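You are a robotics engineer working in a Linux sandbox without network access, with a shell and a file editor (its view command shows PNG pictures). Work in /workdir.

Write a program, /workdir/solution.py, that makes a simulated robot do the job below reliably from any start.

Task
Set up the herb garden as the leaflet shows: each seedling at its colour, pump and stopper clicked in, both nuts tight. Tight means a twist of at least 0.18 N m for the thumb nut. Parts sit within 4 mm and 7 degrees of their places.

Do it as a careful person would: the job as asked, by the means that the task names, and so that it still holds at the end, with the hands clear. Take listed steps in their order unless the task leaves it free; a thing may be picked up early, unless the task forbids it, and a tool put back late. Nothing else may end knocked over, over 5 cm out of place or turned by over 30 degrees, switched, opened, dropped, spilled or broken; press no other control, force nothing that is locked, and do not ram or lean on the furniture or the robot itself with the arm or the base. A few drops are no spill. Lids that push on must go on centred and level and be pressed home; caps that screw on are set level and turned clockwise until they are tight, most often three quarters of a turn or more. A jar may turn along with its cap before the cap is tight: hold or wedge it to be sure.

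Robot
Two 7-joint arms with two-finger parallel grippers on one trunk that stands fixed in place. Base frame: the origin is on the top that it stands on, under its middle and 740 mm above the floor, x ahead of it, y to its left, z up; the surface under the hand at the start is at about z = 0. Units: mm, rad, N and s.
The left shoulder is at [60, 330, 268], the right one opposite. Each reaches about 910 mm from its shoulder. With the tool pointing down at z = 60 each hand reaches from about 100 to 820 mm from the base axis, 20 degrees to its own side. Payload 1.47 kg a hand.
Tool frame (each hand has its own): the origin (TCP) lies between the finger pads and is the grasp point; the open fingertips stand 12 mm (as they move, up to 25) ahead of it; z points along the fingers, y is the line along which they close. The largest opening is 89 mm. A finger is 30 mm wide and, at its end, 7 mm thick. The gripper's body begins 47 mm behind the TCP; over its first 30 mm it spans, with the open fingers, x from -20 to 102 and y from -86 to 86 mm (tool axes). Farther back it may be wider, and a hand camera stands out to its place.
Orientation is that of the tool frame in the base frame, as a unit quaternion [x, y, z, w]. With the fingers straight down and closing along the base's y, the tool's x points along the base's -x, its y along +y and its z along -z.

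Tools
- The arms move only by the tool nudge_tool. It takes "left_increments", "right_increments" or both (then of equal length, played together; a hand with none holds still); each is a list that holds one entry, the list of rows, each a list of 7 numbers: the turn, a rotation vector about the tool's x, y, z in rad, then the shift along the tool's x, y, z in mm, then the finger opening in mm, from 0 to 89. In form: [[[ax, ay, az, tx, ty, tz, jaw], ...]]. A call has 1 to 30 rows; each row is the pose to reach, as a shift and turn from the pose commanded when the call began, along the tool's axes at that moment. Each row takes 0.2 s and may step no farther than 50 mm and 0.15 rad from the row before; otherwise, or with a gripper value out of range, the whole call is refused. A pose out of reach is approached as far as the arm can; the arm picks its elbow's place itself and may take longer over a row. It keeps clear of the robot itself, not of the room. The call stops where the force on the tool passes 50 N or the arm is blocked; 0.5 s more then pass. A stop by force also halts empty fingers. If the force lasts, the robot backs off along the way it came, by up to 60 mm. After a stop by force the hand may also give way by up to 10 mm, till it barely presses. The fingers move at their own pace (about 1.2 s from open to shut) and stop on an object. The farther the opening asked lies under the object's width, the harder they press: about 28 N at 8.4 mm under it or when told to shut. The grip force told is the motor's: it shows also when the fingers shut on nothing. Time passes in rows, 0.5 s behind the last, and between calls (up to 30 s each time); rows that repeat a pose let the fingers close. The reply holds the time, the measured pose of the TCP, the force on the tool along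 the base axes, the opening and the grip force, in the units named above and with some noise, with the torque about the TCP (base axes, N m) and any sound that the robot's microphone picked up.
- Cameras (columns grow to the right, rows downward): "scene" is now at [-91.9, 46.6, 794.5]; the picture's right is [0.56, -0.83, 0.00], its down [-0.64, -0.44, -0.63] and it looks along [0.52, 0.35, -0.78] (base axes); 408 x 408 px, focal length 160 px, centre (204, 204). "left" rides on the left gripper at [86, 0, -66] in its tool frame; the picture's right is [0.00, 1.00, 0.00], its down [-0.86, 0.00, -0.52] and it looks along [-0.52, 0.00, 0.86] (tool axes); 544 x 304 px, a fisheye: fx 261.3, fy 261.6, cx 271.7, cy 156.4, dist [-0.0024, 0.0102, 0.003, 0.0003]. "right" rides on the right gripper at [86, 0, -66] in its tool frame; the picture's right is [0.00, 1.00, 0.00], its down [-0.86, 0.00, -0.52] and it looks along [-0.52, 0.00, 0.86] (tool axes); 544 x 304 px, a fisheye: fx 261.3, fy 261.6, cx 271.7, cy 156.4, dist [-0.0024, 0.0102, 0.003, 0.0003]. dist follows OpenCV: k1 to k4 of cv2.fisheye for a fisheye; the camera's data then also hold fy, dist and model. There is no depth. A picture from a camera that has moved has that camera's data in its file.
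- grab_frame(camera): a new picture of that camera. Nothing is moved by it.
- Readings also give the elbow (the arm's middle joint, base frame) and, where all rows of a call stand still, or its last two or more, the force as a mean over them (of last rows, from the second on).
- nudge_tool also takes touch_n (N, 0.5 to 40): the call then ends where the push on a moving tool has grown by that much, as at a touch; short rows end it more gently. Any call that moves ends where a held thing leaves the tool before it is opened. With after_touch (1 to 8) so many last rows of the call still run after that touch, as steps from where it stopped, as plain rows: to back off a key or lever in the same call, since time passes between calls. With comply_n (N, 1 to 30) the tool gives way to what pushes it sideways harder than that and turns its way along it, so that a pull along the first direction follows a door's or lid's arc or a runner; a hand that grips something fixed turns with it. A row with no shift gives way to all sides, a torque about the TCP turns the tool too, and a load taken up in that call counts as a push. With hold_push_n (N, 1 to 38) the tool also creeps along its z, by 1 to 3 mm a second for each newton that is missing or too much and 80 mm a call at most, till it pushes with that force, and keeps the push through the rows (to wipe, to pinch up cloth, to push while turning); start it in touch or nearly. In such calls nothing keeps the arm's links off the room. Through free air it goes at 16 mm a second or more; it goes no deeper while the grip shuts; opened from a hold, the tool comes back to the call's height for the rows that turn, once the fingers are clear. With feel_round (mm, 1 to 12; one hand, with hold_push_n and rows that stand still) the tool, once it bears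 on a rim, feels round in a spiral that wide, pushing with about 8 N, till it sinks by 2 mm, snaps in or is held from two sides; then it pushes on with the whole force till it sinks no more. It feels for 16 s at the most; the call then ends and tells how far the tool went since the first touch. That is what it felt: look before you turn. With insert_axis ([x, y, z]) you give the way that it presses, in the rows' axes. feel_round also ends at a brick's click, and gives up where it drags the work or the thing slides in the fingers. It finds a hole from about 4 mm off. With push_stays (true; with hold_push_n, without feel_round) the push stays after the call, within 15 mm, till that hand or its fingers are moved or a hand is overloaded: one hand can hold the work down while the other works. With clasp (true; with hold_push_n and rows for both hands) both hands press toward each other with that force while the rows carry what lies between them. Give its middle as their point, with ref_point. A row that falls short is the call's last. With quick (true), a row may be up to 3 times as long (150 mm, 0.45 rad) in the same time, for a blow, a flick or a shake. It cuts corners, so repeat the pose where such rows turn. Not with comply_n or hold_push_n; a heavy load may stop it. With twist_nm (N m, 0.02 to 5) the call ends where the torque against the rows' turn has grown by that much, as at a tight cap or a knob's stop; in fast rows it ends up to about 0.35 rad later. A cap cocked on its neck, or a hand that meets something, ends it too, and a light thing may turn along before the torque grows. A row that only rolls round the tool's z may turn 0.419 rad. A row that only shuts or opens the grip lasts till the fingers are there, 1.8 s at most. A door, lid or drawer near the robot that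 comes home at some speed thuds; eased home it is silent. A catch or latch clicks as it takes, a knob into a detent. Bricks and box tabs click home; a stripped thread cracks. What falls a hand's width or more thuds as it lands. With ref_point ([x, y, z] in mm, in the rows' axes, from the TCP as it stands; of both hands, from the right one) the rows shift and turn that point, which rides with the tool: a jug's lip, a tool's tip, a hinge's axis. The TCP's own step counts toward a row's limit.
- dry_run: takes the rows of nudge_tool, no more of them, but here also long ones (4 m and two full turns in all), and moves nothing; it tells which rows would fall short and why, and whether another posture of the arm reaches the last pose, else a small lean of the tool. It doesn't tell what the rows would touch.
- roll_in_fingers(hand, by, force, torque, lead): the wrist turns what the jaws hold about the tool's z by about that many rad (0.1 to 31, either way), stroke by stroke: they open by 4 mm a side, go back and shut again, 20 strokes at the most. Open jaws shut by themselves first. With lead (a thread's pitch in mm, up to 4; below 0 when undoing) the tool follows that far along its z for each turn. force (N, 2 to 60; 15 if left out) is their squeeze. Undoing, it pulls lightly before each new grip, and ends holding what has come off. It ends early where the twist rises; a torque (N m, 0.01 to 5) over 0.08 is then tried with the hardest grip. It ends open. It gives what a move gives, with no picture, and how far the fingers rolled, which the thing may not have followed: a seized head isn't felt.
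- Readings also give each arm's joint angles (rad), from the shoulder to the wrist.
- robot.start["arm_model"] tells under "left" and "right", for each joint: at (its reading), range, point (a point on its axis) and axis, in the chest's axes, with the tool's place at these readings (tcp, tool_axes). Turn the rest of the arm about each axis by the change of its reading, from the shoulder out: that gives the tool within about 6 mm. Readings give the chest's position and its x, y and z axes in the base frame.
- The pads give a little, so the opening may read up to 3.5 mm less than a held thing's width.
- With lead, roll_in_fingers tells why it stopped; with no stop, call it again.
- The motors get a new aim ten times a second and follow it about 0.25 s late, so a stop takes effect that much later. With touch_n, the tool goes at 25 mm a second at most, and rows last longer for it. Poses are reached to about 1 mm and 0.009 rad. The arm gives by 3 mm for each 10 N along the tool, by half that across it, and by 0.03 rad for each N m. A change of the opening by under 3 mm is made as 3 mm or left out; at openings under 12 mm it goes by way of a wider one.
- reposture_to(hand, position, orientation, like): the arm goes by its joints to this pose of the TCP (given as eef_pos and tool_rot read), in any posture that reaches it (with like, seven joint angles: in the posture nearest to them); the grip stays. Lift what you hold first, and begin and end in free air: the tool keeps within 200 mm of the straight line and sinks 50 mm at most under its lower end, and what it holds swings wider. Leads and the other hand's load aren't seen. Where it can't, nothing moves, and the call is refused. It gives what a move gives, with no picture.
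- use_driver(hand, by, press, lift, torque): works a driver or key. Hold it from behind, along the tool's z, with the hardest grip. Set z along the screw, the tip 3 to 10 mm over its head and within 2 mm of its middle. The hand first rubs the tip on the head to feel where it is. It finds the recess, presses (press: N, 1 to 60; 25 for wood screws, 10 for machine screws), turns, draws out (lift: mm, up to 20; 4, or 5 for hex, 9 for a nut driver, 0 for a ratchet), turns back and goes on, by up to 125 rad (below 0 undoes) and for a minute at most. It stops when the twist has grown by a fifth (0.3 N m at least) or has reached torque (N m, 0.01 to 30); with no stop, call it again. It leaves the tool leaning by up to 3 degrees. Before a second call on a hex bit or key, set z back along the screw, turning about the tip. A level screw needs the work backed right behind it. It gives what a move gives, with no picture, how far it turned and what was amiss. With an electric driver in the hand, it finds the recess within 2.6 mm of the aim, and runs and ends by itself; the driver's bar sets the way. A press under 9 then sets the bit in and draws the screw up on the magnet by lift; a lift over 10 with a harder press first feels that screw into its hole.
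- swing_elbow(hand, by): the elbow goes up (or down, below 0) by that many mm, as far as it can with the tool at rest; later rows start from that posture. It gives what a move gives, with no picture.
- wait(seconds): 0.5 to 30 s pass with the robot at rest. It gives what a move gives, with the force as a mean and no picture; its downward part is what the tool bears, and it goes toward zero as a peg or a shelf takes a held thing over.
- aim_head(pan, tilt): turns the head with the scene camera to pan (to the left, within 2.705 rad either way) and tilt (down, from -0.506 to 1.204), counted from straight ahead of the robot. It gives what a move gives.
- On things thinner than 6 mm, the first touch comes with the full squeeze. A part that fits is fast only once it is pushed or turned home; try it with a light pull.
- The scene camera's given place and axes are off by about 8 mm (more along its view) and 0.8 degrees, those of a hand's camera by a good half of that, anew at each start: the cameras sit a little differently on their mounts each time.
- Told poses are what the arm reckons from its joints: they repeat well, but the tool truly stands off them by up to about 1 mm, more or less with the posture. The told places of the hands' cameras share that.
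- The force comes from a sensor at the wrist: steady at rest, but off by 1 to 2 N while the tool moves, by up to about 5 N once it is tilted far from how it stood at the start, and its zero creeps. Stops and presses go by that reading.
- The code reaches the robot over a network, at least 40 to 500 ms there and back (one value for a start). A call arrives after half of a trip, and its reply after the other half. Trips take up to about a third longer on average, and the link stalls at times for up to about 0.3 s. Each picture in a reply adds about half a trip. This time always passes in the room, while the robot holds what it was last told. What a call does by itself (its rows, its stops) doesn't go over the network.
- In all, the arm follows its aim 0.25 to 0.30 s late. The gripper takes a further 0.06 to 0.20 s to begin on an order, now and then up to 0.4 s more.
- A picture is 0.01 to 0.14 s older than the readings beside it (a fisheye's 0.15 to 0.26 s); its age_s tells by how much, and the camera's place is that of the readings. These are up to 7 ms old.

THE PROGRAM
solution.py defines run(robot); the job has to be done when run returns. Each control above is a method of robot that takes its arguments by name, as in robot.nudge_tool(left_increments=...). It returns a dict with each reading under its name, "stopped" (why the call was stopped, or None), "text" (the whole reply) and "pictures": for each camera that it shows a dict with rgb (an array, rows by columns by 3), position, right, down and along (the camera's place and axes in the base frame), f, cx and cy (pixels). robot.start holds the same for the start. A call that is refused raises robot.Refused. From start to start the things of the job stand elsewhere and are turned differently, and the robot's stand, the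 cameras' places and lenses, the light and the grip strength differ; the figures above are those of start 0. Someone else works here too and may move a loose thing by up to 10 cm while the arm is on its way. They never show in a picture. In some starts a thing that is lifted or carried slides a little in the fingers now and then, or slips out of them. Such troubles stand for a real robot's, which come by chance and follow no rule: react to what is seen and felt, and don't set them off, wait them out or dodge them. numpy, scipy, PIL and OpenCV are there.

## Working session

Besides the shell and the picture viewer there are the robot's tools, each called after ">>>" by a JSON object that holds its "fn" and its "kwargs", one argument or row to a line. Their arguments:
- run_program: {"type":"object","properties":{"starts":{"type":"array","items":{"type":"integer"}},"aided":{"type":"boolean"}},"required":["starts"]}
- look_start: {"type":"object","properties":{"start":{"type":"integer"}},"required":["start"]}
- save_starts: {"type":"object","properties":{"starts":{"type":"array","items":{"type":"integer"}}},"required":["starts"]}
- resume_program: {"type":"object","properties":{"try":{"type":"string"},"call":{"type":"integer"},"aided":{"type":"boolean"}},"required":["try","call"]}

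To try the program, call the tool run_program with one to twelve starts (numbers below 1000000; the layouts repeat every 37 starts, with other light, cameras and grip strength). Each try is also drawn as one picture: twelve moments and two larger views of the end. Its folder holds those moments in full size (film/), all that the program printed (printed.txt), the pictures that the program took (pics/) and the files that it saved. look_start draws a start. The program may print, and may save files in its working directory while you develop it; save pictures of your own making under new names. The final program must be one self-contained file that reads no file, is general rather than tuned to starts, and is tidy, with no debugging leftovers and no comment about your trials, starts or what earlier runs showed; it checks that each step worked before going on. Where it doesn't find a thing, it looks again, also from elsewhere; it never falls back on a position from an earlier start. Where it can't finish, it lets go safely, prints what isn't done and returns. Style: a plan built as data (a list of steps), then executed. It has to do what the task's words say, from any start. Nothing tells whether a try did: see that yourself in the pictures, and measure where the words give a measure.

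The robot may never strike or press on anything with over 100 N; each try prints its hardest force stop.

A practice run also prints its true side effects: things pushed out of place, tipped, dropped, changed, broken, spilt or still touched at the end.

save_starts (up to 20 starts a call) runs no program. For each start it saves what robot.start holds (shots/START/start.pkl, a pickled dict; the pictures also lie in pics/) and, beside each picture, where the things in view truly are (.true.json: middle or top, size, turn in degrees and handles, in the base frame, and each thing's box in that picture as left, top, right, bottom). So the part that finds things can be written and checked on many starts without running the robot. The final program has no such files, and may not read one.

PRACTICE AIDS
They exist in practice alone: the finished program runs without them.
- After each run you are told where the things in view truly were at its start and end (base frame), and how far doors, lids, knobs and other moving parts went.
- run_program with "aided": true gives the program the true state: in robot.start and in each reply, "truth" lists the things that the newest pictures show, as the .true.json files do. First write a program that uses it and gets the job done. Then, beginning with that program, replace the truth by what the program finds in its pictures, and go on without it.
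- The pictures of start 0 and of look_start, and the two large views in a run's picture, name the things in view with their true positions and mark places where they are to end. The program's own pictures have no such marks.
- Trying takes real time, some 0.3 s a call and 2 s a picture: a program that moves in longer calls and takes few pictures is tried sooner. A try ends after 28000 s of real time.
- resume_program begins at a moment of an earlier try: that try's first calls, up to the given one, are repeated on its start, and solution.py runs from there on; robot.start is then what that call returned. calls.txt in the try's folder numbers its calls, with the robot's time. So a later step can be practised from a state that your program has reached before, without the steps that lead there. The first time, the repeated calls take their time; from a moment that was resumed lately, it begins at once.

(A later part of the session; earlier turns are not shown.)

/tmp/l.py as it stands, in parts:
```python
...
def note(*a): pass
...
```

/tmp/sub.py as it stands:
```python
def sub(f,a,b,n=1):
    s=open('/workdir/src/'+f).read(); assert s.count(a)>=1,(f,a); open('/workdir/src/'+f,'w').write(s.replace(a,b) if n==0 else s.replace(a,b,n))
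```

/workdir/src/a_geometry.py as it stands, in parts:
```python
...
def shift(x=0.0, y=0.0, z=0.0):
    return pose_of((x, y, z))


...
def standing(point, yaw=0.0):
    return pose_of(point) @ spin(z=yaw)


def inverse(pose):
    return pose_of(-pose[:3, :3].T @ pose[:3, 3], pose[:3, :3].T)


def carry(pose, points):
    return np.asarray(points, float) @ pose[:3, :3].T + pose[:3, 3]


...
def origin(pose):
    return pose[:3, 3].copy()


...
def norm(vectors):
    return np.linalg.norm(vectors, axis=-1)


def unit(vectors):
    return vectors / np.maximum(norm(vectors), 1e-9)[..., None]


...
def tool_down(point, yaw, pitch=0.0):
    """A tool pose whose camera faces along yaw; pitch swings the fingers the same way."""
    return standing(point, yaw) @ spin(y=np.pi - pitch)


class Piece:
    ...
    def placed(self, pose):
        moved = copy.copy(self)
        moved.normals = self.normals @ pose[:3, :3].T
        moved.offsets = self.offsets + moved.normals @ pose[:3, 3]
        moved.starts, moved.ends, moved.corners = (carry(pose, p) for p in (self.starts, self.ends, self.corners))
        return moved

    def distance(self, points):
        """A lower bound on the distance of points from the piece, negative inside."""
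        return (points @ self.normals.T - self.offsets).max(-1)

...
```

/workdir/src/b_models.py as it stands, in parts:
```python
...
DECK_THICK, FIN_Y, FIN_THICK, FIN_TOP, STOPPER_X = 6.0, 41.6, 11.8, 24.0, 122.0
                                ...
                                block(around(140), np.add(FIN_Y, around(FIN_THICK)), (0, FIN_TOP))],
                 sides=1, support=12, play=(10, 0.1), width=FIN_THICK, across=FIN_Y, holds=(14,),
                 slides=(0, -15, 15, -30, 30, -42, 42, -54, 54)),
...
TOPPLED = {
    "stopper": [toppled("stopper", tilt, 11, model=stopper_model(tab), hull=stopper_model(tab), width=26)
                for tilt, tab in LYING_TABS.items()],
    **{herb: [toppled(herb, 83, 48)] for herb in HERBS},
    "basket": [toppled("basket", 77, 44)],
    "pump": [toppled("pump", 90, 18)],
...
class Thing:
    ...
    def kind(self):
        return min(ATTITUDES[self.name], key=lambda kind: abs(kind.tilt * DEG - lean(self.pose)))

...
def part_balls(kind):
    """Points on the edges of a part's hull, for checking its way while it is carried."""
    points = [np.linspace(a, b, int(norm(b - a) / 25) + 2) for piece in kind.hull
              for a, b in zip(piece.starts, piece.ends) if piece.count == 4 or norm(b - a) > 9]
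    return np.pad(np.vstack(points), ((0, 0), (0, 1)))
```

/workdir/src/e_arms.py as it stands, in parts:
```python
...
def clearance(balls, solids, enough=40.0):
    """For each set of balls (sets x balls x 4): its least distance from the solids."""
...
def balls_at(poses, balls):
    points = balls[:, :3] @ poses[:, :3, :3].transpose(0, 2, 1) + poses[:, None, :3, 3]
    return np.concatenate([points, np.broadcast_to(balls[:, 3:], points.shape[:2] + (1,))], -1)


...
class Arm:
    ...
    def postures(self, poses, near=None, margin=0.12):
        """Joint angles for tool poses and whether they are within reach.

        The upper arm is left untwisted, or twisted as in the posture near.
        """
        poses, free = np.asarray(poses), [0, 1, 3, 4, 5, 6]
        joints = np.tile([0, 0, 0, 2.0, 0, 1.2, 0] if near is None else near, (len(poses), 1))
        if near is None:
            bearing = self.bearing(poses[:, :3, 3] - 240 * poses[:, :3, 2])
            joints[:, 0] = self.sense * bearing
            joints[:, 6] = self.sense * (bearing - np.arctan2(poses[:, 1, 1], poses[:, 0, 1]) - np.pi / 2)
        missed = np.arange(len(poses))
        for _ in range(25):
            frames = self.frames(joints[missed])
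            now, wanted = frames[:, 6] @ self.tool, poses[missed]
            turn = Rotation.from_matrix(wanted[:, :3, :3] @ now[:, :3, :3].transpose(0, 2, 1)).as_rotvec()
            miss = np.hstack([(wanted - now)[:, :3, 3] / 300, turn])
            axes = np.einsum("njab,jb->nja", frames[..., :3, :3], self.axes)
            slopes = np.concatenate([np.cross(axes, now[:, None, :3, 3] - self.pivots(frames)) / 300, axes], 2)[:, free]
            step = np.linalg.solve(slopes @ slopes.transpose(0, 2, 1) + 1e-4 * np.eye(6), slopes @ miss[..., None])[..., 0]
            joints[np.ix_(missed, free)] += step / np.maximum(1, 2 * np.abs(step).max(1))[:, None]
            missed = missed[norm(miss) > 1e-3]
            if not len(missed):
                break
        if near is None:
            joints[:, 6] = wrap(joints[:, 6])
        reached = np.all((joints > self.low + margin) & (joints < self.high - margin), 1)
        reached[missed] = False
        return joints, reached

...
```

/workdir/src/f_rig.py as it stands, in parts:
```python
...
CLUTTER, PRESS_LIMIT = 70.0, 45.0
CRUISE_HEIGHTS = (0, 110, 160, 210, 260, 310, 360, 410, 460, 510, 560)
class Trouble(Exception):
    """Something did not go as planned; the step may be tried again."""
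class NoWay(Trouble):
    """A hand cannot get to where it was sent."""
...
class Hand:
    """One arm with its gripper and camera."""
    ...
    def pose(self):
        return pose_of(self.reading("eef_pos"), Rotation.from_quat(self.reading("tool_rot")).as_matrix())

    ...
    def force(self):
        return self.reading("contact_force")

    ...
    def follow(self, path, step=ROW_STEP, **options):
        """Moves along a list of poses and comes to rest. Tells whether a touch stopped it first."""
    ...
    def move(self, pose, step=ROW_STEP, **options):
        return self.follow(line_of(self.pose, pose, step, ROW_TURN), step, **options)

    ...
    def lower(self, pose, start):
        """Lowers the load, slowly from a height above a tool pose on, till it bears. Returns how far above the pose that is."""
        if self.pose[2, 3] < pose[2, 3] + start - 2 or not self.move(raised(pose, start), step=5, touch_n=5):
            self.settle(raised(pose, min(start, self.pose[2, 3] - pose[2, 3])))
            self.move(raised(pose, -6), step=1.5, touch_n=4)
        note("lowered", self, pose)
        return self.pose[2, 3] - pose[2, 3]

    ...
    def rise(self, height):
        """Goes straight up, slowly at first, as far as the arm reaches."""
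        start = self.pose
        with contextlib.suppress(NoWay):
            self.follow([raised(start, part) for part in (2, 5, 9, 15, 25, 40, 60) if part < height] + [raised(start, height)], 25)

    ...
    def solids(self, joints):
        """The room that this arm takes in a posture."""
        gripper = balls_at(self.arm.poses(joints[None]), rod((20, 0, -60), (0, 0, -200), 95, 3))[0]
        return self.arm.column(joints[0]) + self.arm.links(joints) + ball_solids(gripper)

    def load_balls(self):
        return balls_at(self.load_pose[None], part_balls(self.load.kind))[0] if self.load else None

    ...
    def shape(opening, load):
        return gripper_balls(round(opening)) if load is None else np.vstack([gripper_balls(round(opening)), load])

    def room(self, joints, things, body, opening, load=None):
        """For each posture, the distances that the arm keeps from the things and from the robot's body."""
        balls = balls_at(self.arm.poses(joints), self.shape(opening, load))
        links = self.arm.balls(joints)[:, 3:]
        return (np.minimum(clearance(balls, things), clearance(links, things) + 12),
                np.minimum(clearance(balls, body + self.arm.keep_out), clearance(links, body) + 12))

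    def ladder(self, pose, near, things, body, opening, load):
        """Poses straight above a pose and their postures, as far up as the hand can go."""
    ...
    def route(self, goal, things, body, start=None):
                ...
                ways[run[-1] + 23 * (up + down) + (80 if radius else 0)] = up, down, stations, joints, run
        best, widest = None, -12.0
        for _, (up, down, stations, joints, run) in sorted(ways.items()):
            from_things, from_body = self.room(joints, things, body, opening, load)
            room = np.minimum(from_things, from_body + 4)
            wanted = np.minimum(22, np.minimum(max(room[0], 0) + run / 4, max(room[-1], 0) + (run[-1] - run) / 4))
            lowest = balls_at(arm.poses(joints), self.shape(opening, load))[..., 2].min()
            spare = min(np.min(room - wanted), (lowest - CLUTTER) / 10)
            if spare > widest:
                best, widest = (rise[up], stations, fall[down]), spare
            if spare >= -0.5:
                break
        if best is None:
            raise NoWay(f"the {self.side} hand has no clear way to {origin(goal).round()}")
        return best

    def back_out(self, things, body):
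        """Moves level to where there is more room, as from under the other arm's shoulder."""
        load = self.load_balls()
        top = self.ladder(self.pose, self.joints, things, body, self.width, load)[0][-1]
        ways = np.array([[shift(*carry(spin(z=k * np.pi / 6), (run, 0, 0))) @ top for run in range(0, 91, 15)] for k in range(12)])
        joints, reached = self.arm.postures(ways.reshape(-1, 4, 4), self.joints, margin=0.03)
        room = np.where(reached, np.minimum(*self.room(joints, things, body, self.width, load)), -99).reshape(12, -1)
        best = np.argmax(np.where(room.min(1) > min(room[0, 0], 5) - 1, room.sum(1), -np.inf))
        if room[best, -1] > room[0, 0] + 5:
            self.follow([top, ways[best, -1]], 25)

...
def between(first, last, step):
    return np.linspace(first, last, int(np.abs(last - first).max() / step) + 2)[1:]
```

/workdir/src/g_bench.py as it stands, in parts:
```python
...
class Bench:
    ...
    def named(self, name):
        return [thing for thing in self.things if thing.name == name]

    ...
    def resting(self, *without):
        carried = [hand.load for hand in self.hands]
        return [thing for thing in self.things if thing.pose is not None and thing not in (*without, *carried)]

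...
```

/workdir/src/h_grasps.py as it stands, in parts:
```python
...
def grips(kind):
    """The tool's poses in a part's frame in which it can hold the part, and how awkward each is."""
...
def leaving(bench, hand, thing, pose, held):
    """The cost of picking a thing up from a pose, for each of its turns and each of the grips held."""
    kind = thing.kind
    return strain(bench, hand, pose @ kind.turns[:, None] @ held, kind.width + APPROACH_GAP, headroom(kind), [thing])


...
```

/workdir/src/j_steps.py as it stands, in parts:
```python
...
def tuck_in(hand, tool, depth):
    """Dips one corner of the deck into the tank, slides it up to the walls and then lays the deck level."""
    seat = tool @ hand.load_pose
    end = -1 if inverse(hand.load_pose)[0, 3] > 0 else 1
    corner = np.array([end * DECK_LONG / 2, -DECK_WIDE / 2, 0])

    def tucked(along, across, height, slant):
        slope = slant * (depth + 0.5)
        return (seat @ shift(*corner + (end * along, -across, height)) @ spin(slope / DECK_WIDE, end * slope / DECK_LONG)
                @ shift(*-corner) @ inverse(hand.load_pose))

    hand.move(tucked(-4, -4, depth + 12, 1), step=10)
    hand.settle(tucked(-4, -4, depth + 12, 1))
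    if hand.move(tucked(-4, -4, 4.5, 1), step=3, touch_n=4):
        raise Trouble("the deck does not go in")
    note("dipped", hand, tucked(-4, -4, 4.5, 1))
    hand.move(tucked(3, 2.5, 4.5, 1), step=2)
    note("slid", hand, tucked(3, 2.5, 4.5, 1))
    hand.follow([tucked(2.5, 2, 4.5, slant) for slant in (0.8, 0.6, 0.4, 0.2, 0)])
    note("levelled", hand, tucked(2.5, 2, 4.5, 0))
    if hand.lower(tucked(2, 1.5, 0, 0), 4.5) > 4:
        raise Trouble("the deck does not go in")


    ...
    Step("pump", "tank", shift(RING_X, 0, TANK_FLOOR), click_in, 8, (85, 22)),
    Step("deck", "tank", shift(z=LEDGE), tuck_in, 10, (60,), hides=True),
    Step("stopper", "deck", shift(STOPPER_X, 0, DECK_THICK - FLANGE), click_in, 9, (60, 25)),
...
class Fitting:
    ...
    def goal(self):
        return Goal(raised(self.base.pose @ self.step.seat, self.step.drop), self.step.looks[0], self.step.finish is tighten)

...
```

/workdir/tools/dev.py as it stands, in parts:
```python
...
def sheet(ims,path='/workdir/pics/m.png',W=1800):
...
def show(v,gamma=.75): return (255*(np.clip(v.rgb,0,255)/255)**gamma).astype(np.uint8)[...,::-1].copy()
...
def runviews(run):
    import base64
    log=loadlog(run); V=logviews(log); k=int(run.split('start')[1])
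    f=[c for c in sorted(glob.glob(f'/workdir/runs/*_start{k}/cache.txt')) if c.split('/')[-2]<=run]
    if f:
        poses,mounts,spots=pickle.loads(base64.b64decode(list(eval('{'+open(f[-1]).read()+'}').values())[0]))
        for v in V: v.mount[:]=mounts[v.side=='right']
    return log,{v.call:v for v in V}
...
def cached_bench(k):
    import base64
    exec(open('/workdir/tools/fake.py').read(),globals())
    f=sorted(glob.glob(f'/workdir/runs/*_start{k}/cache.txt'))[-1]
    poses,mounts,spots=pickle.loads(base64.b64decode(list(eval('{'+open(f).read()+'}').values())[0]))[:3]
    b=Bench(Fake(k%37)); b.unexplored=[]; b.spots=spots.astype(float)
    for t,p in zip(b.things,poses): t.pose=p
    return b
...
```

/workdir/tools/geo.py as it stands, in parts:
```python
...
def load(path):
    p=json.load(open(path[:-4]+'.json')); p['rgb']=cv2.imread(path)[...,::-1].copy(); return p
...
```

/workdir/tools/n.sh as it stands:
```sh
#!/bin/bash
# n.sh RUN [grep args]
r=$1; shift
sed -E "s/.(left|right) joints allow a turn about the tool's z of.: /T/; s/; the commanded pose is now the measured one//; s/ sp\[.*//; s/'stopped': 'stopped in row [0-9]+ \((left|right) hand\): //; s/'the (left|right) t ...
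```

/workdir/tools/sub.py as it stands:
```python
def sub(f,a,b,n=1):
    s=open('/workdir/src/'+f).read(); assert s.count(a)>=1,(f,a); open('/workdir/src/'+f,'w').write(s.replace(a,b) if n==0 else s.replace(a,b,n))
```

```bash
cd /workdir; tools/n.sh 027_start21 | head -40; python3 - <<'E'
exec(open('tools/dev.py').read())
log,V=runviews('027_start21')
ks=[k for k in V if k>119][:6]
print(ks)
sheet([cv2.resize(show(V[k]),None,fx=1.1,fy=1.1) for k in ks])
E
```

```text
  81   176 STEP pump
  81   176 pick pump right c5.5 pitch 50 at [181.2 -49.5 16.8]
  85   211 locate pump q0.74 n137 [0.0 0.3 -1.6][-0.2 0.0 -0.0] at [181.7 -51.0 16.8] T[-1.2 0.2 0.2]t90
  85   211 locate thyme q0.93 n80 [0.1 -2.1 0.0] at [112.8 -129.1 0.2] T[-0.8 1.1 -0.2]t0
  87   217 locate pump q0.00 n206 [-0.0 -0.3 0.2][3.0 0.0 0.0] at [181.4 -50.9 16.8] T[-86.7 -24.8 0.2]t90
  87   217 TROUBLE the pump is not where it was
 105   244 locate pump q0.78 n273 [0.0 -1.4 -0.7][-1.3 0.0 -0.0] at [96.4 -74.5 16.8] T[-0.4 -1.0 0.2]t90
 105   244 pick pump right c10.0 pitch 60 at [96.4 -74.5 16.8]
 111   266 locate pump q0.87 n106 [0.0 -0.7 -0.9][-0.6 0.0 -0.0] at [95.9 -75.5 16.8] T[-0.2 -0.0 0.2]t90
 111   266 locate thyme q0.78 n118 [-0.8 -0.0 0.1] at [112.0 -129.1 0.3] T[0.0 1.1 -0.3]t0
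 113   273 locate pump q0.72 n179 [0.0 -0.1 0.5][-0.3 0.0 -0.0] at [95.7 -75.1 16.8] T[-0.1 -0.5 0.2]t90
 116   281 gripped right p[95.6 -49.9 34.9] F[0.4 -0.5 0.2] M[0.06 0.04 -0.03] w34.0 g25.7 off[0.1 0.2 0.2] 
 119   288 TROUBLE stopped (right hand): the held thing left the tool
 144   336 locate pump q0.81 n52 [0.0 -0.7 -1.3][-2.6 0.0 -0.0] at [113.6 282.6 16.8] T[-1.3 -0.1 0.2]t90
 144   336 pick basket right c2.0 pitch 20 at [173.1 196.8 0.0]
 157   362 locate basket q0.93 n117 [-1.1 0.9 0.0] at [172.0 197.7 0.0] T[0.0 -0.7 0.5]t0
 157   362 locate stopper q0.90 n53 [-0.4 1.5 -0.0][0.0 0.0 -0.4] at [153.6 123.1 -0.0]
 157   362 locate basket q0.93 n108 [-0.6 1.4 0.0] at [135.3 60.8 0.0] T[-0.3 -1.8 0.5]t0
 157   362 locate pump q0.85 n55 [0.0 -0.1 -0.6][2.0 0.0 0.0] at [113.0 282.7 16.8] T[-0.8 -1.1 0.2]t90
 159   367 locate basket q0.86 n177 [-0.1 -0.3 0.0] at [171.9 197.4 0.0] T[0.1 -0.4 0.5]t0
 162   375 gripped right p[175.5 195.3 68.4] F[-0.2 -0.6 -0.1] M[0.09 -0.02 -0.03] w46.5 g16.6 off[0.1 0.0 0.1] 
 169   386 load basket q0.60 n168 [0.3 1.4 0.0][-0.0 -0.5 0.0] T[0.0 0.7 0.0]t0
 169   386 load basket q0.67 n177 [2.8 1.1 -3.0][0.0 0.5 -0.0] T[0.0 0.7 0.0]t0
 172   393 lowered right p[46.4 123.9 68.4] F[0.4 -0.1 0.5] M[0.06 0.04 -0.01] w46.5 g16.5 off[-0.2 1.0 -3.0] 
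 175   399 TROUBLE the pump is not where it was
 211   469 locate pump q0.77 n51 [0.0 -0.1 -0.5][-0.1 0.0 -0.0] at [113.6 282.7 16.8] T[-1.3 -0.3 0.2]t90
 211   469 TROUBLE the pump is not where it was
 251   549 locate pump q0.78 n52 [0.0 -0.8 -0.5][-1.8 0.0 -0.0] at [113.2 282.3 16.8] T[-0.9 0.1 0.2]t90
 251   549 TROUBLE the pump is not where it was
 291   627 locate pump q0.78 n51 [0.0 -0.7 -0.0][-1.9 0.0 -0.0] at [113.8 282.4 16.8] T[-1.6 0.1 0.2]t90
 291   627 TROUBLE the pump is not where it was
 331   705 locate pump q0.73 n52 [0.0 -0.5 -0.5][-1.0 0.0 -0.0] at [113.5 282.3 16.8] T[-1.3 -0.2 0.2]t90
 331   705 TROUBLE the pump is not where it was
 376   794 locate pump q0.79 n42 [0.0 -0.4 -1.4][-0.1 0.0 -0.0] at [112.3 281.9 16.8] T[-0.2 -0.2 0.2]t90
 376   794 TROUBLE the pump is not where it was
 461   971 locate pump q0.80 n46 [0.0 -0.1 -1.0][-0.6 0.0 -0.0] at [112.8 281.9 16.8] T[-0.6 0.0 0.2]t90
 461   971 TROUBLE the pump is not where it was
 506  1058 locate pump q0.80 n51 [0.0 -0.8 -0.2][-0.9 0.0 -0.0] at [113.3 282.1 16.8] T[-1.1 -0.1 0.2]t90
 506  1058 TROUBLE the pump is not where it was
 591  1226 locate pump q0.78 n51 [0.0 -0.8 -0.5][-2.2 0.0 -0.0] at [113.4 282.8 16.8] T[-1.1 -0.0 0.2]t90
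[124, 127, 130, 133, 137, 144]
```

View /workdir/pics/m.png

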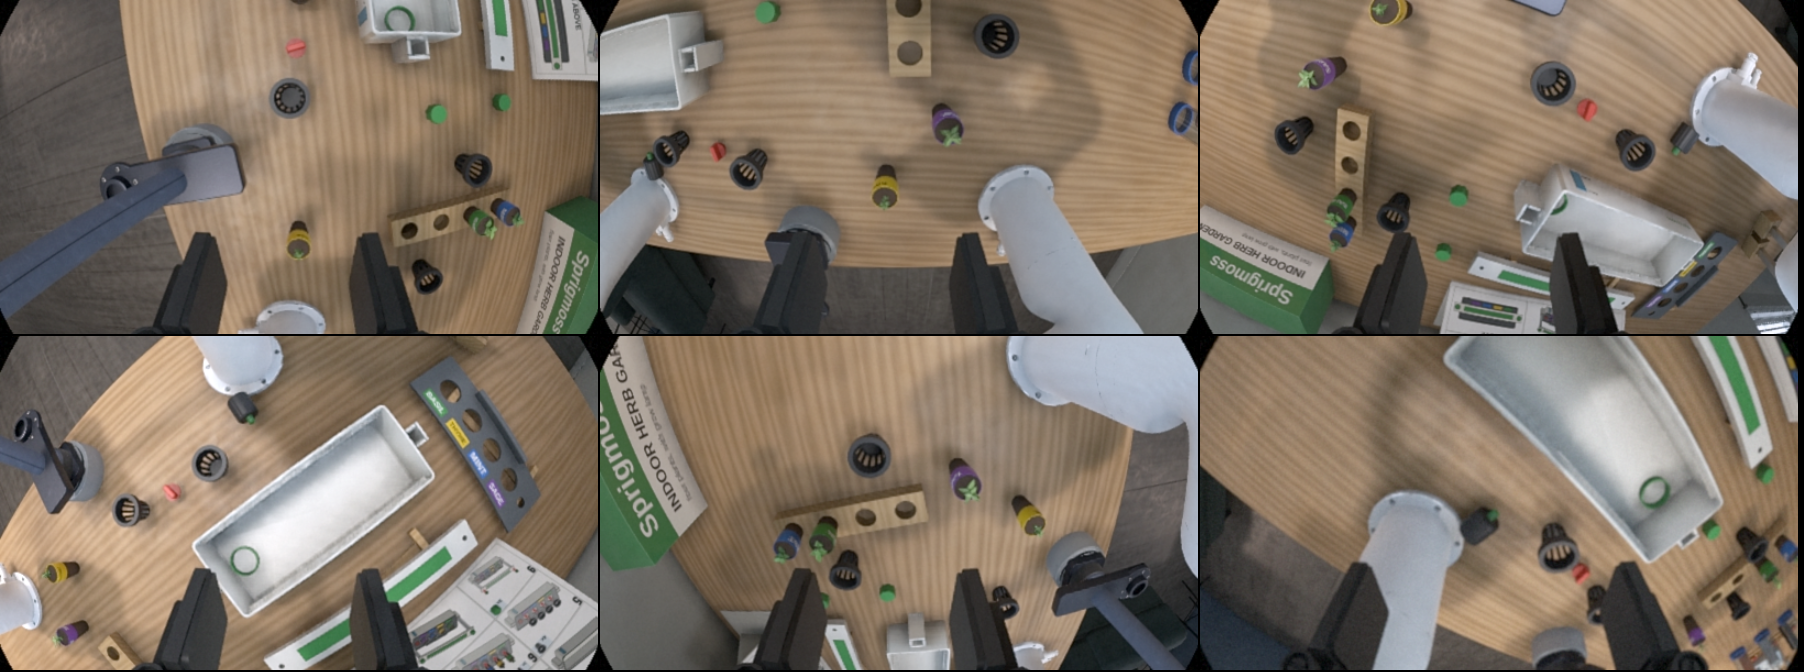

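```bash
cd /workdir; for r in 026_start0 026_start10 026_start17 026_start19 027_start16 027_start24 027_start22 021_start3; do echo $r; tools/n.sh $r | grep -A3 -E " dipped " | cut -c1-150; done; cat tools/fake.py tools/t.py
```

```text
026_start0
 156   316 dipped left p[119.5 578.3 120.3] F[0.5 0.5 -1.5] M[-0.07 0.14 -0.01] w12.1 g27.5 off[-0.3 -0.0 -0.1] 
 157   318 slid left p[126.6 571.6 120.3] F[0.3 1.3 -1.7] M[0.00 0.12 0.06] w12.5 g27.9 off[0.1 0.1 -0.1] 
 158   320 levelled left p[121.4 573.2 106.9] F[-0.5 0.3 -0.3] M[0.09 0.03 -0.04] w12.1 g28.1 off[0.3 -0.4 0.9] 
 160   323 lowered left p[120.5 574.0 101.4] F[0.6 0.4 -1.4] M[-0.04 0.15 -0.02] w12.1 g27.7 off[-0.1 -0.1 -0.1] 
026_start10
 101   176 dipped left p[234.0 264.9 121.4] F[-0.1 -0.2 -1.4] M[0.01 0.03 -0.01] w12.0 g28.1 off[-0.5 0.1 -0.1] 
 102   178 slid left p[241.9 270.5 121.6] F[-0.5 -1.7 -1.5] M[-0.05 0.00 -0.15] w12.3 g27.7 off[0.4 -0.7 0.1] 
 103   181 levelled left p[235.7 269.6 107.5] F[0.1 0.1 -0.7] M[-0.11 -0.04 0.02] w12.0 g28.1 off[-0.2 0.2 0.5] 
 107   186 lowered left p[235.7 268.3 102.7] F[0.0 0.1 0.4] M[-0.05 0.02 0.00] w12.0 g28.2 off[0.3 -0.7 0.2] 
026_start17
 202   448 dipped left p[288.9 513.0 116.6] F[-0.2 -0.2 -1.1] M[0.04 -0.08 -0.01] w12.1 g27.4 off[0.2 -0.3 -0.5] 
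 203   450 slid left p[282.1 521.1 117.6] F[0.6 -1.8 -0.5] M[0.04 -0.04 0.14] w12.1 g27.1 off[-0.4 0.6 0.5] 
 204   452 levelled left p[287.9 517.5 102.8] F[-1.1 -0.1 -1.6] M[0.07 -0.05 0.11] w12.1 g27.6 off[0.5 -0.7 0.1] 
 208   459 lowered left p[287.9 517.6 95.8] F[0.5 -0.4 -0.6] M[0.25 -0.05 0.13] w12.1 g27.6 off[0.0 -0.1 -2.4] 
026_start19
 215   440 dipped left p[358.3 170.2 120.5] F[-0.1 0.3 -0.9] M[-0.07 -0.07 -0.01] w12.2 g27.7 off[0.4 -0.1 0.4] 
 216   442 slid left p[351.0 176.2 120.5] F[2.2 -0.8 -0.5] M[-0.07 -0.09 0.04] w12.2 g27.4 off[0.3 -0.4 0.4] 
 217   444 levelled left p[355.3 175.1 105.5] F[0.0 0.5 -1.2] M[-0.08 -0.08 0.00] w12.2 g27.5 off[-0.9 0.2 -0.2] 
 221   450 lowered left p[357.3 173.9 100.6] F[-0.3 -0.4 0.6] M[0.30 -0.01 0.08] w12.2 g27.4 off[0.5 -0.6 -0.6] 
027_start16
 122   280 dipped left p[179.9 498.6 119.3] F[-0.2 -0.2 -2.1] M[-0.03 0.01 0.00] w12.0 g27.5 off[-0.3 -0.4 0.0] 
 123   283 slid left p[174.9 506.8 119.5] F[-0.1 -0.4 -2.2] M[-0.02 0.02 0.00] w12.0 g27.9 off[-0.0 -0.2 0.2] 
 124   285 levelled left p[175.5 501.7 104.4] F[-0.1 -0.2 -2.1] M[-0.03 0.03 0.00] w12.0 g28.0 off[-0.4 0.3 -0.4] 
 126   288 lowered left p[176.4 501.1 100.7] F[-0.4 -0.4 -1.9] M[-0.01 -0.02 -0.02] w12.0 g28.4 off[0.2 0.3 0.4] 
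027_start24
 212   428 dipped left p[164.6 476.5 127.5] F[0.3 0.3 -2.0] M[-0.08 0.06 0.00] w12.0 g28.1 off[0.2 -0.0 0.5] 
 213   430 slid left p[158.3 483.0 126.9] F[2.3 -0.7 -1.8] M[-0.07 -0.02 -0.10] w12.0 g28.0 off[0.6 -0.4 -0.1] 
 214   432 levelled left p[159.2 477.9 112.7] F[0.2 0.2 -2.1] M[-0.07 0.03 -0.01] w12.0 g28.1 off[-0.7 0.6 0.3] 
 218   438 lowered left p[160.9 476.7 105.7] F M[-0.07 0.08 0.02] w12.0 g27.9 off[0.5 -0.1 -2.2] 
027_start22
 191   420 dipped left p[131.7 717.6 117.8] F[-0.6 0.1 -1.5] M[0.04 -0.08 0.00] w12.0 g27.6 off[-0.2 -0.6 -0.1] 
 192   422 slid left p[125.6 711.9 117.5] F[0.7 0.6 -2.5] M[0.20 -0.05 0.02] w12.0 g27.6 off[0.4 0.5 -0.4] 
 193   424 levelled left p[126.9 716.1 103.9] F[0.1 0.3 -0.4] M[0.01 -0.06 0.02] w12.5 g27.8 off[-0.2 -0.5 0.4] 
 197   430 lowered left p[127.2 717.9 99.3] F[0.3 -0.4 0.2] M[0.08 -0.04 -0.02] w12.0 g27.9 off[-0.4 0.8 0.3] 
021_start3
 178   377 dipped left p[228.3 17.1 122.4] F[0.2 0.0 -1.5] M[-0.09 0.03 0.01] w11.9 g28.2 off[-0.4 0.5 0.1] 
 179   379 slid left p[231.0 25.5 122.2] F[0.3 -1.9 -1.9] M[-0.09 0.08 -0.05] w12.4 g27.8 off[0.2 -0.4 -0.1] 
 180   381 levelled left p[227.4 21.3 106.1] F[0.1 -0.5 -0.4] M[-0.11 -0.12 0.01] w11.9 g27.7 off[0.2 0.1 -0.2] 
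 184   388 lowered left p[226.6 20.6 101.7] F[-0.1 0.2 -1.3] M[-0.10 -0.02 0.01] w11.9 g28.2 off[-0.5 0.1 -0.1] 
# kinematic stand-in for the robot, for checking plans without the simulator
class Fake:
    class Refused(Exception): pass
    def __init__(s,k):
        s.start=pickle.load(open(f'/workdir/shots/{k}/start.pkl','rb')); s.st={a:b for a,b in s.start.items()}; s.arm={h:Arm(s.start,h) for h in('left','right')}; s.rows=0
    def reply(s,**kw): return {**s.st,'stopped':None,'text':'',**kw}
    def nudge_tool(s,**kw):
        for h in s.arm:
            if h+'_increments' not in kw: continue
            rows=np.array(kw[h+'_increments'][0]); assert 1<=len(rows)<=30,len(rows)
            P=pose_of(s.st[h+'_eef_pos'],Rotation.from_quat(s.st[h+'_tool_rot']).as_matrix()); prev=P; q=np.array(s.st[h+'_joint angles'])
            for r in rows:
                N=displaced(P,np.r_[r[3:6],r[:3]]); assert norm(origin(N)-origin(prev))<50 and norm(turn_between(prev,N))<.15; prev=N
                q[0]+=q[2]*.1; q[2]*=.9
                q=s.arm[h].postures([N],q)[0][0]
            s.st.update({h+'_eef_pos':origin(N),h+'_tool_rot':Rotation.from_matrix(N[:3,:3]).as_quat(),h+'_joint angles':q,h+'_gripper_width':rows[-1,6]}); s.st['time_s']=round(s.st['time_s']+.2*len(rows)+.6,1)
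        return s.reply()
    def grab_frame(s,camera): return s.reply()
    def swing_elbow(s,hand,by): return s.reply()
    def reposture_to(s,hand,position,orientation,like):
        s.st.update({hand+'_eef_pos':position,hand+'_tool_rot':orientation,hand+'_joint angles':like}); s.st['time_s']+=2; return s.reply()
exec(open('/workdir/tools/dev.py').read()); exec(open('/workdir/tools/fake.py').read())
os.chdir('/tmp'); exec(open('/workdir/dev/notes.py').read()); import time,traceback
Hand.look=lambda s:type('V',(),{'screens':[0],'mount':s.mount,'tool':s.pose})()
measure=lambda thing,*a,**k:Fit(thing.pose,1,1,np.zeros(6)); fit_model=lambda m,p,*a,**k:Fit(p,1,1,np.zeros(6)); Hand.holds=lambda s,k:True; sweep=lambda m,p,*a,**k:p
measure_held=lambda k,p,*a:(Fit(p,1,1,np.zeros(6)),)*2
right_way_round=lambda t,v:t.pose
Hand.lower=lambda s,p,st:(s.move(p),0)[1]
for k in map(int,sys.argv[1:]):
    b=cached_bench(k)
    Fake.roll_in_fingers=lambda s,**k:s.reply(stopped='the twist rose to the torque')
    _r=Fake.reply; Fake.reply=lambda s,**k:_r(s,heard='snap',**k)
    w=Worker(b)
    for step in PLAN:
        t=time.time(); f=Fitting(w,step); persist(f.attempt,f.recover)
        print(step.part,b.link.calls,round(time.time()-t,1),end='; ')
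    w.stand_down(); print()
```

```bash
cd /workdir; cp -r src old_caches/src_v3; python3 - <<'E'
import sys; sys.path.insert(0,'tools')
from sub import sub
sub('src/b_models.py','across=FIN_Y, holds=(14,),','across=FIN_Y, holds=(8.5,),')
sub('src/j_steps.py','''        slope = slant * (depth + 0.5)
''','''        slope = slant * (depth + 3.5)
''')
sub('src/j_steps.py','''    if hand.move(tucked(-4, -4, 4.5, 1), step=3, touch_n=4):
        raise Trouble("the deck does not go in")
    note("dipped", hand, tucked(-4, -4, 4.5, 1))
    hand.move(tucked(3, 2.5, 4.5, 1), step=2)
    note("slid", hand, tucked(3, 2.5, 4.5, 1))
    hand.follow([tucked(2.5, 2, 4.5, slant) for slant in (0.8, 0.6, 0.4, 0.2, 0)])
    note("levelled", hand, tucked(2.5, 2, 4.5, 0))
    if hand.lower(tucked(2, 1.5, 0, 0), 4.5) > 4:
        raise Trouble("the deck does not go in")
''','''    hanging = hand.force[2]
    if hand.move(tucked(-4, -4, 1.5, 1), step=3, touch_n=4):
        raise Trouble("the deck does not go in")
    note("dipped", hand, tucked(-4, -4, 1.5, 1))
    hand.move(tucked(3, 2.5, 1.5, 1), step=2)
    note("slid", hand, tucked(3, 2.5, 1.5, 1))
    hand.follow([tucked(2.5, 2, 1.5, slant) for slant in (0.8, 0.6, 0.4, 0.2, 0)] + [tucked(2, 1.5, 0, 0)])
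    note("levelled", hand, tucked(2, 1.5, 0, 0))
    if hand.force[2] > hanging + 6:
        raise Trouble("the deck does not go in")
''')
sub('src/j_steps.py','tuck_in, 10, (60,), hides=True),','tuck_in, 7, (60,), hides=True, drop=3),')
E
cat > /tmp/r.py <<'E'
src=open('/workdir/tools/t.py').read()
pre,post=src.split("for k in map(int,sys.argv[1:]):")
exec(pre)
_route=Hand.route
def route(self,goal,things,body,start=None):
    r=_route(self,goal,things,body,start)
    if self.load and max(r[0][2,3],r[2][2,3])>max(self.pose[2,3],goal[2,3],160)+70:
        print('\nHIGH',self.load.name,self.side,origin(self.pose).round(),origin(goal).round(),'via',r[0][2,3].round(),r[2][2,3].round(),len(r[1]))
    return r
Hand.route=route
exec("for k in map(int,sys.argv[1:]):"+post.replace("print(step.part,b.link.calls,round(time.time()-t,1),end='; ')","pass").replace("print()","print(k,b.link.calls)"))
E
(python3 /tmp/r.py 23 11 3 > /tmp/o1 2>&1 &); python3 /tmp/r.py 20 24 10 > /tmp/o2 2>&1; sleep 20; cat /tmp/o1 /tmp/o2 | grep .
```

```text
HIGH deck left [321. 540. 100.] [177. 246. 163.] via 422.0 416.0 2
HIGH lamp left [431. 195.  87.] [137. 204. 290.] via 363.0 382.0 4
23 8
HIGH pump right [111.  55.  94.] [ 34. 119. 100.] via 370.0 376.0 2
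11 4
HIGH deck left [303. 389.  95.] [226.  21. 159.] via 233.0 228.0 2
3 4
HIGH lamp right [397. 162.  83.] [213. 144. 284.] via 359.0 514.0 4
20 3
24 2
HIGH basket right [601. -46. 108.] [277. 287. 173.] via 269.0 265.0 2
10 8Traceback (most recent call last):
  File "<stdin>", line 3, in <module>
  File "/workdir/tools/sub.py", line 2, in sub
    s=open('/workdir/src/'+f).read(); assert s.count(a)>=1,(f,a); open('/workdir/src/'+f,'w').write(s.replace(a,b) if n==0 else s.replace(a,b,n))
      ~~~~^^^^^^^^^^^^^^^^^^^
FileNotFoundError: [Errno 2] No such file or directory: '/workdir/src/src/b_models.py'
```

```bash
cd /workdir; python3 - <<'E'
import sys; sys.path.insert(0,'tools')
from sub import sub
sub('b_models.py','across=FIN_Y, holds=(14,),','across=FIN_Y, holds=(8.5,),')
sub('j_steps.py','''        slope = slant * (depth + 0.5)
''','''        slope = slant * (depth + 3.5)
''')
sub('j_steps.py','''    if hand.move(tucked(-4, -4, 4.5, 1), step=3, touch_n=4):
        raise Trouble("the deck does not go in")
    note("dipped", hand, tucked(-4, -4, 4.5, 1))
    hand.move(tucked(3, 2.5, 4.5, 1), step=2)
    note("slid", hand, tucked(3, 2.5, 4.5, 1))
    hand.follow([tucked(2.5, 2, 4.5, slant) for slant in (0.8, 0.6, 0.4, 0.2, 0)])
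    note("levelled", hand, tucked(2.5, 2, 4.5, 0))
    if hand.lower(tucked(2, 1.5, 0, 0), 4.5) > 4:
        raise Trouble("the deck does not go in")
''','''    hanging = hand.force[2]
    if hand.move(tucked(-4, -4, 1.5, 1), step=3, touch_n=4):
        raise Trouble("the deck does not go in")
    note("dipped", hand, tucked(-4, -4, 1.5, 1))
    hand.move(tucked(3, 2.5, 1.5, 1), step=2)
    note("slid", hand, tucked(3, 2.5, 1.5, 1))
    hand.follow([tucked(2.5, 2, 1.5, slant) for slant in (0.8, 0.6, 0.4, 0.2, 0)] + [tucked(2, 1.5, 0, 0)])
    note("levelled", hand, tucked(2, 1.5, 0, 0))
    if hand.force[2] > hanging + 6:
        raise Trouble("the deck does not go in")
''')
sub('j_steps.py','tuck_in, 10, (60,), hides=True),','tuck_in, 7, (60,), hides=True, drop=3),')
E
cat > /tmp/r2.py <<'E'
src=open('/workdir/tools/t.py').read()
pre,post=src.split("for k in map(int,sys.argv[1:]):")
exec(pre)
import inspect
s=open('/workdir/src/f_rig.py').read()
a=s.index('    def route('); b=s.index('    def back_out')
import textwrap
code=textwrap.dedent(s[a:b]).replace("        if spare > widest:","        DBG.append((rise[up][2,3].round(),fall[down][2,3].round(),len(stations),round(spare),round(np.argmin(room-wanted)/len(room),2),from_things.min().round(),from_body.min().round(),room[0].round(),room[-1].round()))\n        if spare > widest:")
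DBG=[]
exec(code); _route=route
def route(self,goal,things,body,start=None):
    DBG.clear()
    r=_route(self,goal,things,body,start)
    if self.load and max(r[0][2,3],r[2][2,3])>max(self.pose[2,3],goal[2,3],160)+100:
        print('\nHIGH',self.load.name,self.side,origin(self.pose).round(),origin(goal).round(),'via',r[0][2,3].round(),r[2][2,3].round(),len(r[1]))
        for d in DBG[:9]: print('   ',*d)
    return r
Hand.route=route
exec("for k in map(int,sys.argv[1:]):"+post.replace("print(step.part,b.link.calls,round(time.time()-t,1),end='; ')","pass").replace("print()","print(k,b.link.calls)"))
E
(python3 /tmp/r2.py 23 11 > /tmp/o1 2>&1 &); python3 /tmp/r2.py 20 10 > /tmp/o2 2>&1; sleep 20; cat /tmp/o1 /tmp/o2 | grep .
```

```text
HIGH lamp right [397. 162.  83.] [213. 144. 284.] via 359.0 514.0 4
    83.0 284.0 2 -36 0.25 -14.0 -27.0 40.0 -9.0
    129.0 284.0 2 -30 0.25 -8.0 -29.0 40.0 -9.0
    175.0 284.0 2 -31 0.92 13.0 -32.0 40.0 -9.0
    221.0 284.0 2 -33 0.92 17.0 -34.0 40.0 -9.0
    267.0 284.0 2 -34 0.91 22.0 -35.0 40.0 -9.0
    313.0 330.0 2 -68 0.82 40.0 -64.0 40.0 -9.0
    359.0 376.0 2 -68 0.8 40.0 -64.0 40.0 -9.0
    129.0 284.0 4 -37 0.57 -15.0 -14.0 40.0 -9.0
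    175.0 284.0 4 -31 0.57 -9.0 -17.0 40.0 -9.0
20 3
10 8
```

```bash
sleep 30; cat /tmp/o1 | grep .
```

```text
HIGH deck left [321. 540. 100.] [177. 246. 160.] via 422.0 413.0 2
    100.0 160.0 2 -67 0.58 20.0 -49.0 20.0 -3.0
    123.0 160.0 2 -68 0.58 24.0 -50.0 24.0 -3.0
    169.0 160.0 2 -57 0.67 25.0 -39.0 25.0 -3.0
    215.0 229.0 2 -47 0.67 28.0 -29.0 28.0 3.0
    169.0 160.0 4 -62 0.35 -2.0 -44.0 25.0 -3.0
    123.0 160.0 4 -30 0.49 -8.0 -7.0 24.0 -3.0
    261.0 275.0 2 -61 0.56 36.0 -43.0 36.0 3.0
    169.0 160.0 4 -23 0.55 -1.0 -7.0 25.0 -3.0
    215.0 229.0 4 -78 0.5 28.0 -60.0 28.0 3.0
23 8
HIGH pump right [111.  55.  94.] [ 34. 119. 100.] via 370.0 376.0 2
    94.0 100.0 2 -20 0.57 40.0 -2.0 37.0 40.0
    117.0 123.0 2 -15 0.58 40.0 3.0 38.0 39.0
    163.0 169.0 2 -8 0.44 40.0 10.0 40.0 37.0
    232.0 215.0 2 -9 0.44 40.0 9.0 40.0 37.0
    278.0 261.0 2 -8 0.45 40.0 10.0 40.0 37.0
    117.0 123.0 4 -16 0.19 34.0 2.0 38.0 39.0
    94.0 100.0 4 -61 0.76 -39.0 -20.0 37.0 40.0
    117.0 123.0 4 -32 0.36 20.0 -14.0 38.0 39.0
    94.0 100.0 4 -59 0.74 -37.0 -30.0 37.0 40.0
11 4
```

```bash
cd /workdir; python3 - <<'E'
import sys; sys.path.insert(0,'tools')
from sub import sub
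s=open('src/f_rig.py').read()
a=s.index('    def route('); b=s.index('    def back_out')
new='''    def detours(self, ends, height):
        """Lists of postures by way of which the hand may get from one end to the other: farther out, or upright at some radius."""
        arm, poses = self.arm, self.arm.poses(ends)
        outward = unit((poses[:, :3, 3] - arm.base) * (1, 1, 0))
        for run in (50, 130):
            joints, reached = arm.postures([shift(*run * way) @ pose for way, pose in zip(outward, poses)], ends)
            if reached.all():
                yield list(joints)
        joints, reached = arm.postures([tool_down(arm.base + (radius, 0, height), np.pi) for radius in (400, 300, 220, 160)])
        for middle in joints[reached]:
            yield [np.r_[end[0] + end[2], middle[1:6], end[6]] for end in ends]

    def route(self, goal, things, body):
        """The shortest clear way to a pose: a pose straight above the hand, postures across and a pose above the goal."""
        arm, opening, load = self.arm, self.width, self.load_balls()
        rise, rise_joints = self.ladder(self.pose, self.joints, things, body, opening, load)
        fall, fall_joints = self.ladder(goal, arm.postures([goal])[0][0], things, body, opening, load)
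        ways = {}
        for height in CRUISE_HEIGHTS:
            up, down = (min(np.searchsorted(poses[:, 2, 3], height), len(poses) - 1) for poses in (rise, fall))
            first, last = rise_joints[up], fall_joints[down]
            for detour in [[], *self.detours(np.array([first, last]), height)]:
                stations = [first, *detour, last]
                joints = np.vstack([between(a, b, 0.06) for a, b in zip([first] + stations, stations)])
                run = np.cumsum(norm(np.diff(arm.poses(joints)[:, :3, 3], axis=0, prepend=[origin(rise[up])])))
                ways[run[-1] + (46 if self.load else 23) * (up + down) + 40 * len(detour)] = up, down, stations, joints, run
        best, widest = None, -12.0
        for _, (up, down, stations, joints, run) in sorted(ways.items()):
            from_things, from_body = self.room(joints, things, body, opening, load)
            room = np.minimum(from_things, from_body + 4)
            wanted = np.minimum(22, np.minimum(max(room[0], -9) + run / 4, max(room[-1], -9) + (run[-1] - run) / 4))
            lowest = balls_at(arm.poses(joints), self.shape(opening, load))[..., 2].min()
            spare = min(np.min(room - wanted), (lowest - CLUTTER) / 10)
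            if spare > widest:
                best, widest = (rise[up], stations, fall[down]), spare
            if spare >= -0.5:
                break
        if best is None:
            raise NoWay(f"the {self.side} hand has no clear way to {origin(goal).round()}")
        return best

'''
open('src/f_rig.py','w').write(s[:a]+new+s[b:])
sub('e_arms.py','''        joints = np.tile([0, 0, 0, 2.0, 0, 1.2, 0] if near is None else near, (len(poses), 1))
''','''        joints = np.zeros((len(poses), 7)) + ([0, 0, 0, 2.0, 0, 1.2, 0] if near is None else near)
''')
E
sed -i 's/,start=None):/):/; s/body,start)/body)/; s/,160)+100/,160)+70/' /tmp/r2.py
(python3 /tmp/r2.py 23 11 > /tmp/o1 2>&1 &); time python3 /tmp/r2.py 20 10 3 > /tmp/o2 2>&1; cat /tmp/o1 /tmp/o2 | grep .
```

```text
HIGH deck left [321. 540. 100.] [177. 246. 160.] via 261.0 275.0 4
    100.0 160.0 2 -67 0.58 20.0 -49.0 20.0 -3.0
    123.0 160.0 2 -68 0.58 24.0 -50.0 24.0 -3.0
    169.0 160.0 2 -57 0.61 25.0 -39.0 25.0 -3.0
    100.0 160.0 4 -28 0.14 -6.0 -7.0 20.0 -3.0
    123.0 160.0 4 -27 0.11 -5.0 -7.0 24.0 -3.0
    123.0 160.0 4 -30 0.49 -8.0 -7.0 24.0 -3.0
    169.0 160.0 4 -62 0.35 -2.0 -44.0 25.0 -3.0
    215.0 229.0 2 -47 0.67 28.0 -29.0 28.0 3.0
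    169.0 160.0 4 -23 0.55 -1.0 -7.0 25.0 -3.0
HIGH lamp left [431. 195.  87.] [137. 204. 290.] via 363.0 382.0 4
    87.0 290.0 2 -49 0.73 -8.0 -31.0 33.0 32.0
    133.0 290.0 2 -50 0.7 -9.0 -32.0 35.0 32.0
    179.0 290.0 2 -54 0.68 -1.0 -36.0 40.0 32.0
    87.0 290.0 4 -24 0.54 -2.0 -2.0 33.0 32.0
    225.0 290.0 2 -64 0.71 4.0 -46.0 40.0 32.0
    133.0 290.0 4 -34 0.36 -12.0 30.0 35.0 32.0
    87.0 290.0 4 -70 0.53 -48.0 30.0 33.0 32.0
    133.0 290.0 4 -25 0.52 -3.0 -1.0 35.0 32.0
    179.0 290.0 4 -35 0.63 -13.0 -13.0 40.0 32.0
23 8
HIGH pump right [111.  55.  94.] [ 34. 119. 100.] via 278.0 261.0 4
    94.0 100.0 2 -20 0.57 40.0 -2.0 37.0 40.0
    117.0 123.0 2 -15 0.58 40.0 3.0 38.0 39.0
    94.0 100.0 4 -55 0.42 37.0 -37.0 37.0 40.0
    163.0 169.0 2 -8 0.44 40.0 10.0 40.0 37.0
    117.0 123.0 4 -55 0.43 40.0 -37.0 38.0 39.0
    94.0 100.0 4 -120 0.37 20.0 -102.0 37.0 40.0
    94.0 100.0 4 -61 0.76 -39.0 -20.0 37.0 40.0
    94.0 100.0 4 -59 0.74 -37.0 -30.0 37.0 40.0
    117.0 123.0 4 -16 0.19 34.0 2.0 38.0 39.0
11 4
HIGH lamp right [397. 162.  83.] [213. 144. 284.] via 359.0 514.0 4
    83.0 284.0 2 -36 0.25 -14.0 -27.0 40.0 -9.0
    129.0 284.0 2 -30 0.25 -8.0 -29.0 40.0 -9.0
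    175.0 284.0 2 -22 0.92 13.0 -32.0 40.0 -9.0
    83.0 284.0 4 -30 0.33 -8.0 -16.0 40.0 -9.0
    221.0 284.0 2 -24 0.92 17.0 -34.0 40.0 -9.0
    129.0 284.0 4 -28 0.33 -6.0 -19.0 40.0 -9.0
    267.0 284.0 2 -26 0.91 22.0 -35.0 40.0 -9.0
    175.0 284.0 4 -28 0.83 8.0 -22.0 40.0 -9.0
    129.0 284.0 4 -37 0.57 -15.0 -14.0 40.0 -9.0
20 3
10 8
HIGH deck left [303. 389.  95.] [226.  21. 156.] via 233.0 225.0 2
    95.0 156.0 2 -10 0.3 10.0 40.0 10.0 40.0
    118.0 156.0 2 -3 0.06 13.0 40.0 14.0 40.0
    164.0 179.0 2 -6 0.02 16.0 40.0 20.0 40.0
    118.0 156.0 4 -34 0.08 -12.0 10.0 14.0 40.0
    95.0 156.0 4 -34 0.07 -12.0 40.0 10.0 40.0
    118.0 156.0 4 -34 0.07 -12.0 40.0 14.0 40.0
    164.0 179.0 4 -61 0.67 20.0 -43.0 20.0 40.0
    95.0 156.0 4 -52 0.47 -30.0 27.0 10.0 40.0
    164.0 179.0 4 -28 0.08 -6.0 10.0 20.0 40.0
3 4
real	2m11.875s
user	2m14.491s
sys	0m0.859s
```

```bash
cd /workdir; cat > tools/hem.py <<'E'
exec(open('/workdir/tools/dev.py').read()); exec(open('/workdir/tools/fake.py').read())
import time
def cases(b,rng,name,n):
    thing=b.named(name)[0]; kind=TOPPLED[name][0]; balls=part_balls(kind); tank=b.named('tank')[0]
    old=thing.pose; solids=b.solids(thing)[1:]+b.fixed
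    out=[]
    while len(out)<n:
        p=origin(old)+rng.random()*(tank.middle-origin(old))+rng.normal(0,50,3); p[2]=0
        P=standing(p,rng.random()*6.28)
        if abs(carry(inverse(tank.pose),p)[:2]/(150,57)).max()<1: continue
        poses=np.array([P@shift(y=d)@kind.rest for d in np.arange(0,250,1.0)])
        c=clearance(balls_at(poses,balls),solids)
        if c[0]<0 or c.min()>0: continue
        out.append(poses[np.argmax(c<=0)-1])
    return thing,out
if __name__=='__main__':
  for k in map(int,sys.argv[1:]):
    b=cached_bench(k); rng=np.random.default_rng(k)
    for name in('pump','basket','mint','nut','stopper'):
        thing,poses=cases(b,rng,name,8); old=thing.pose; s=''
        for P in poses:
            thing.pose=P; held,costs=grips(thing.kind)
            c=min((costs+leaving(b,h,thing,P,held).min(0)).min() for h in b.hands)
            near=min([(min(p.placed(o.pose).distance(thing.middle) for p in o.kind.hull),o.name) for o in b.resting(thing)]+[(min(p.distance(thing.middle) for p in b.fixed),'robot')])[1]
            s+=f' {near}:{c:.0f}'
        thing.pose=old
        print(k,name,s,flush=True)
E
(python3 tools/hem.py 0 3 21 > /tmp/o1 2>&1 &); time python3 tools/hem.py 4 12 17 > /tmp/o2 2>&1; cat /tmp/o1 /tmp/o2
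```

```text
0 pump  basket:4 basil:inf robot:14 tank:inf lamp:inf tank:inf thyme:inf tank:4
0 basket  nut:3 basket:inf stopper:2 mint:inf robot:3 nut:0 nut:4 lamp:2
0 mint  basket:0 pump:1 basil:inf basil:1 carton:1 leaflet:inf basket:3 leaflet:0
0 nut  tank:inf basket:inf lamp:inf tank:2 tank:inf leaflet:5 nut:6 stopper:inf
0 stopper  pump:2 nut:inf robot:inf nut:inf tank:inf robot:inf tank:inf basket:inf
3 pump  tank:inf tank:inf nut:4 tank:inf stopper:2 tank:4 tank:inf sage:inf
3 basket  robot:inf robot:inf robot:inf tank:4 pump:inf tank:inf pump:inf robot:2
3 mint  lamp:inf basket:1 nut:inf nut:1 nut:5 carton:3 basket:inf basil:inf
3 nut  tank:inf lamp:inf tank:inf tank:5 pump:inf lamp:inf leaflet:inf tank:inf
3 stopper  pump:inf tank:3 nut:inf tank:inf tank:inf tank:inf tank:2 tank:1
21 pump  nut:5 basket:inf basket:1 basket:inf basket:2 basket:inf basket:inf basket:inf
21 basket  tank:4 robot:inf pump:5 tank:inf basket:inf tank:2 basket:11 stopper:2
21 mint  basil:1 tank:2 basket:0 nut:4 basil:1 leaflet:0 basket:0 lamp:inf
21 nut  mint:inf lamp:inf basket:inf lamp:inf sage:inf basket:inf tank:4 tank:inf
21 stopper  deck:inf robot:inf basket:inf basket:inf tank:5 robot:inf robot:inf tank:inf
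4 pump  sage:inf robot:inf robot:15 tank:4 robot:inf thyme:inf tank:1 thyme:inf
4 basket  tank:inf basket:inf lamp:inf basil:1 tank:inf carton:2 lamp:1 tank:inf
4 mint  tank:inf basket:0 carton:inf robot:inf basket:inf stopper:4 tank:1 sage:inf
4 nut  basket:inf tank:inf lamp:inf tank:2 leaflet:inf tank:inf tank:inf tank:inf
4 stopper  tank:5 tank:6 lamp:inf lamp:4 robot:inf tank:inf tank:inf tank:5
12 pump  tank:2 thyme:inf tank:4 tank:2 stopper:1 tank:inf sage:inf tank:3
12 basket  stopper:2 stopper:inf basil:inf basket:inf basil:0 stopper:inf stopper:2 stopper:2
12 mint  basil:0 basket:inf tank:1 leaflet:0 nut:inf lamp:inf leaflet:0 nut:0
12 nut  sage:inf nut:inf lamp:inf tank:inf tank:inf tank:inf lamp:inf lamp:3
12 stopper  tank:inf tank:1 basket:inf lamp:inf pump:inf tank:inf pump:inf lamp:inf
17 pump  tank:inf robot:inf sage:inf nut:inf tank:6 lamp:1 tank:inf stopper:4
17 basket  basket:inf nut:1 sage:0 mint:0 basket:1 basket:3 basket:1 carton:inf
17 mint  basil:inf basket:0 nut:0 lamp:inf basket:1 basil:4 nut:0 basket:inf
17 nut  basil:inf mint:inf tank:inf basket:inf nut:3 mint:inf stopper:inf tank:inf
17 stopper  nut:2 tank:inf lamp:inf lamp:inf tank:inf lamp:inf nut:4 basket:inf
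real	1m32.295s
user	1m32.894s
sys	0m0.874s
```

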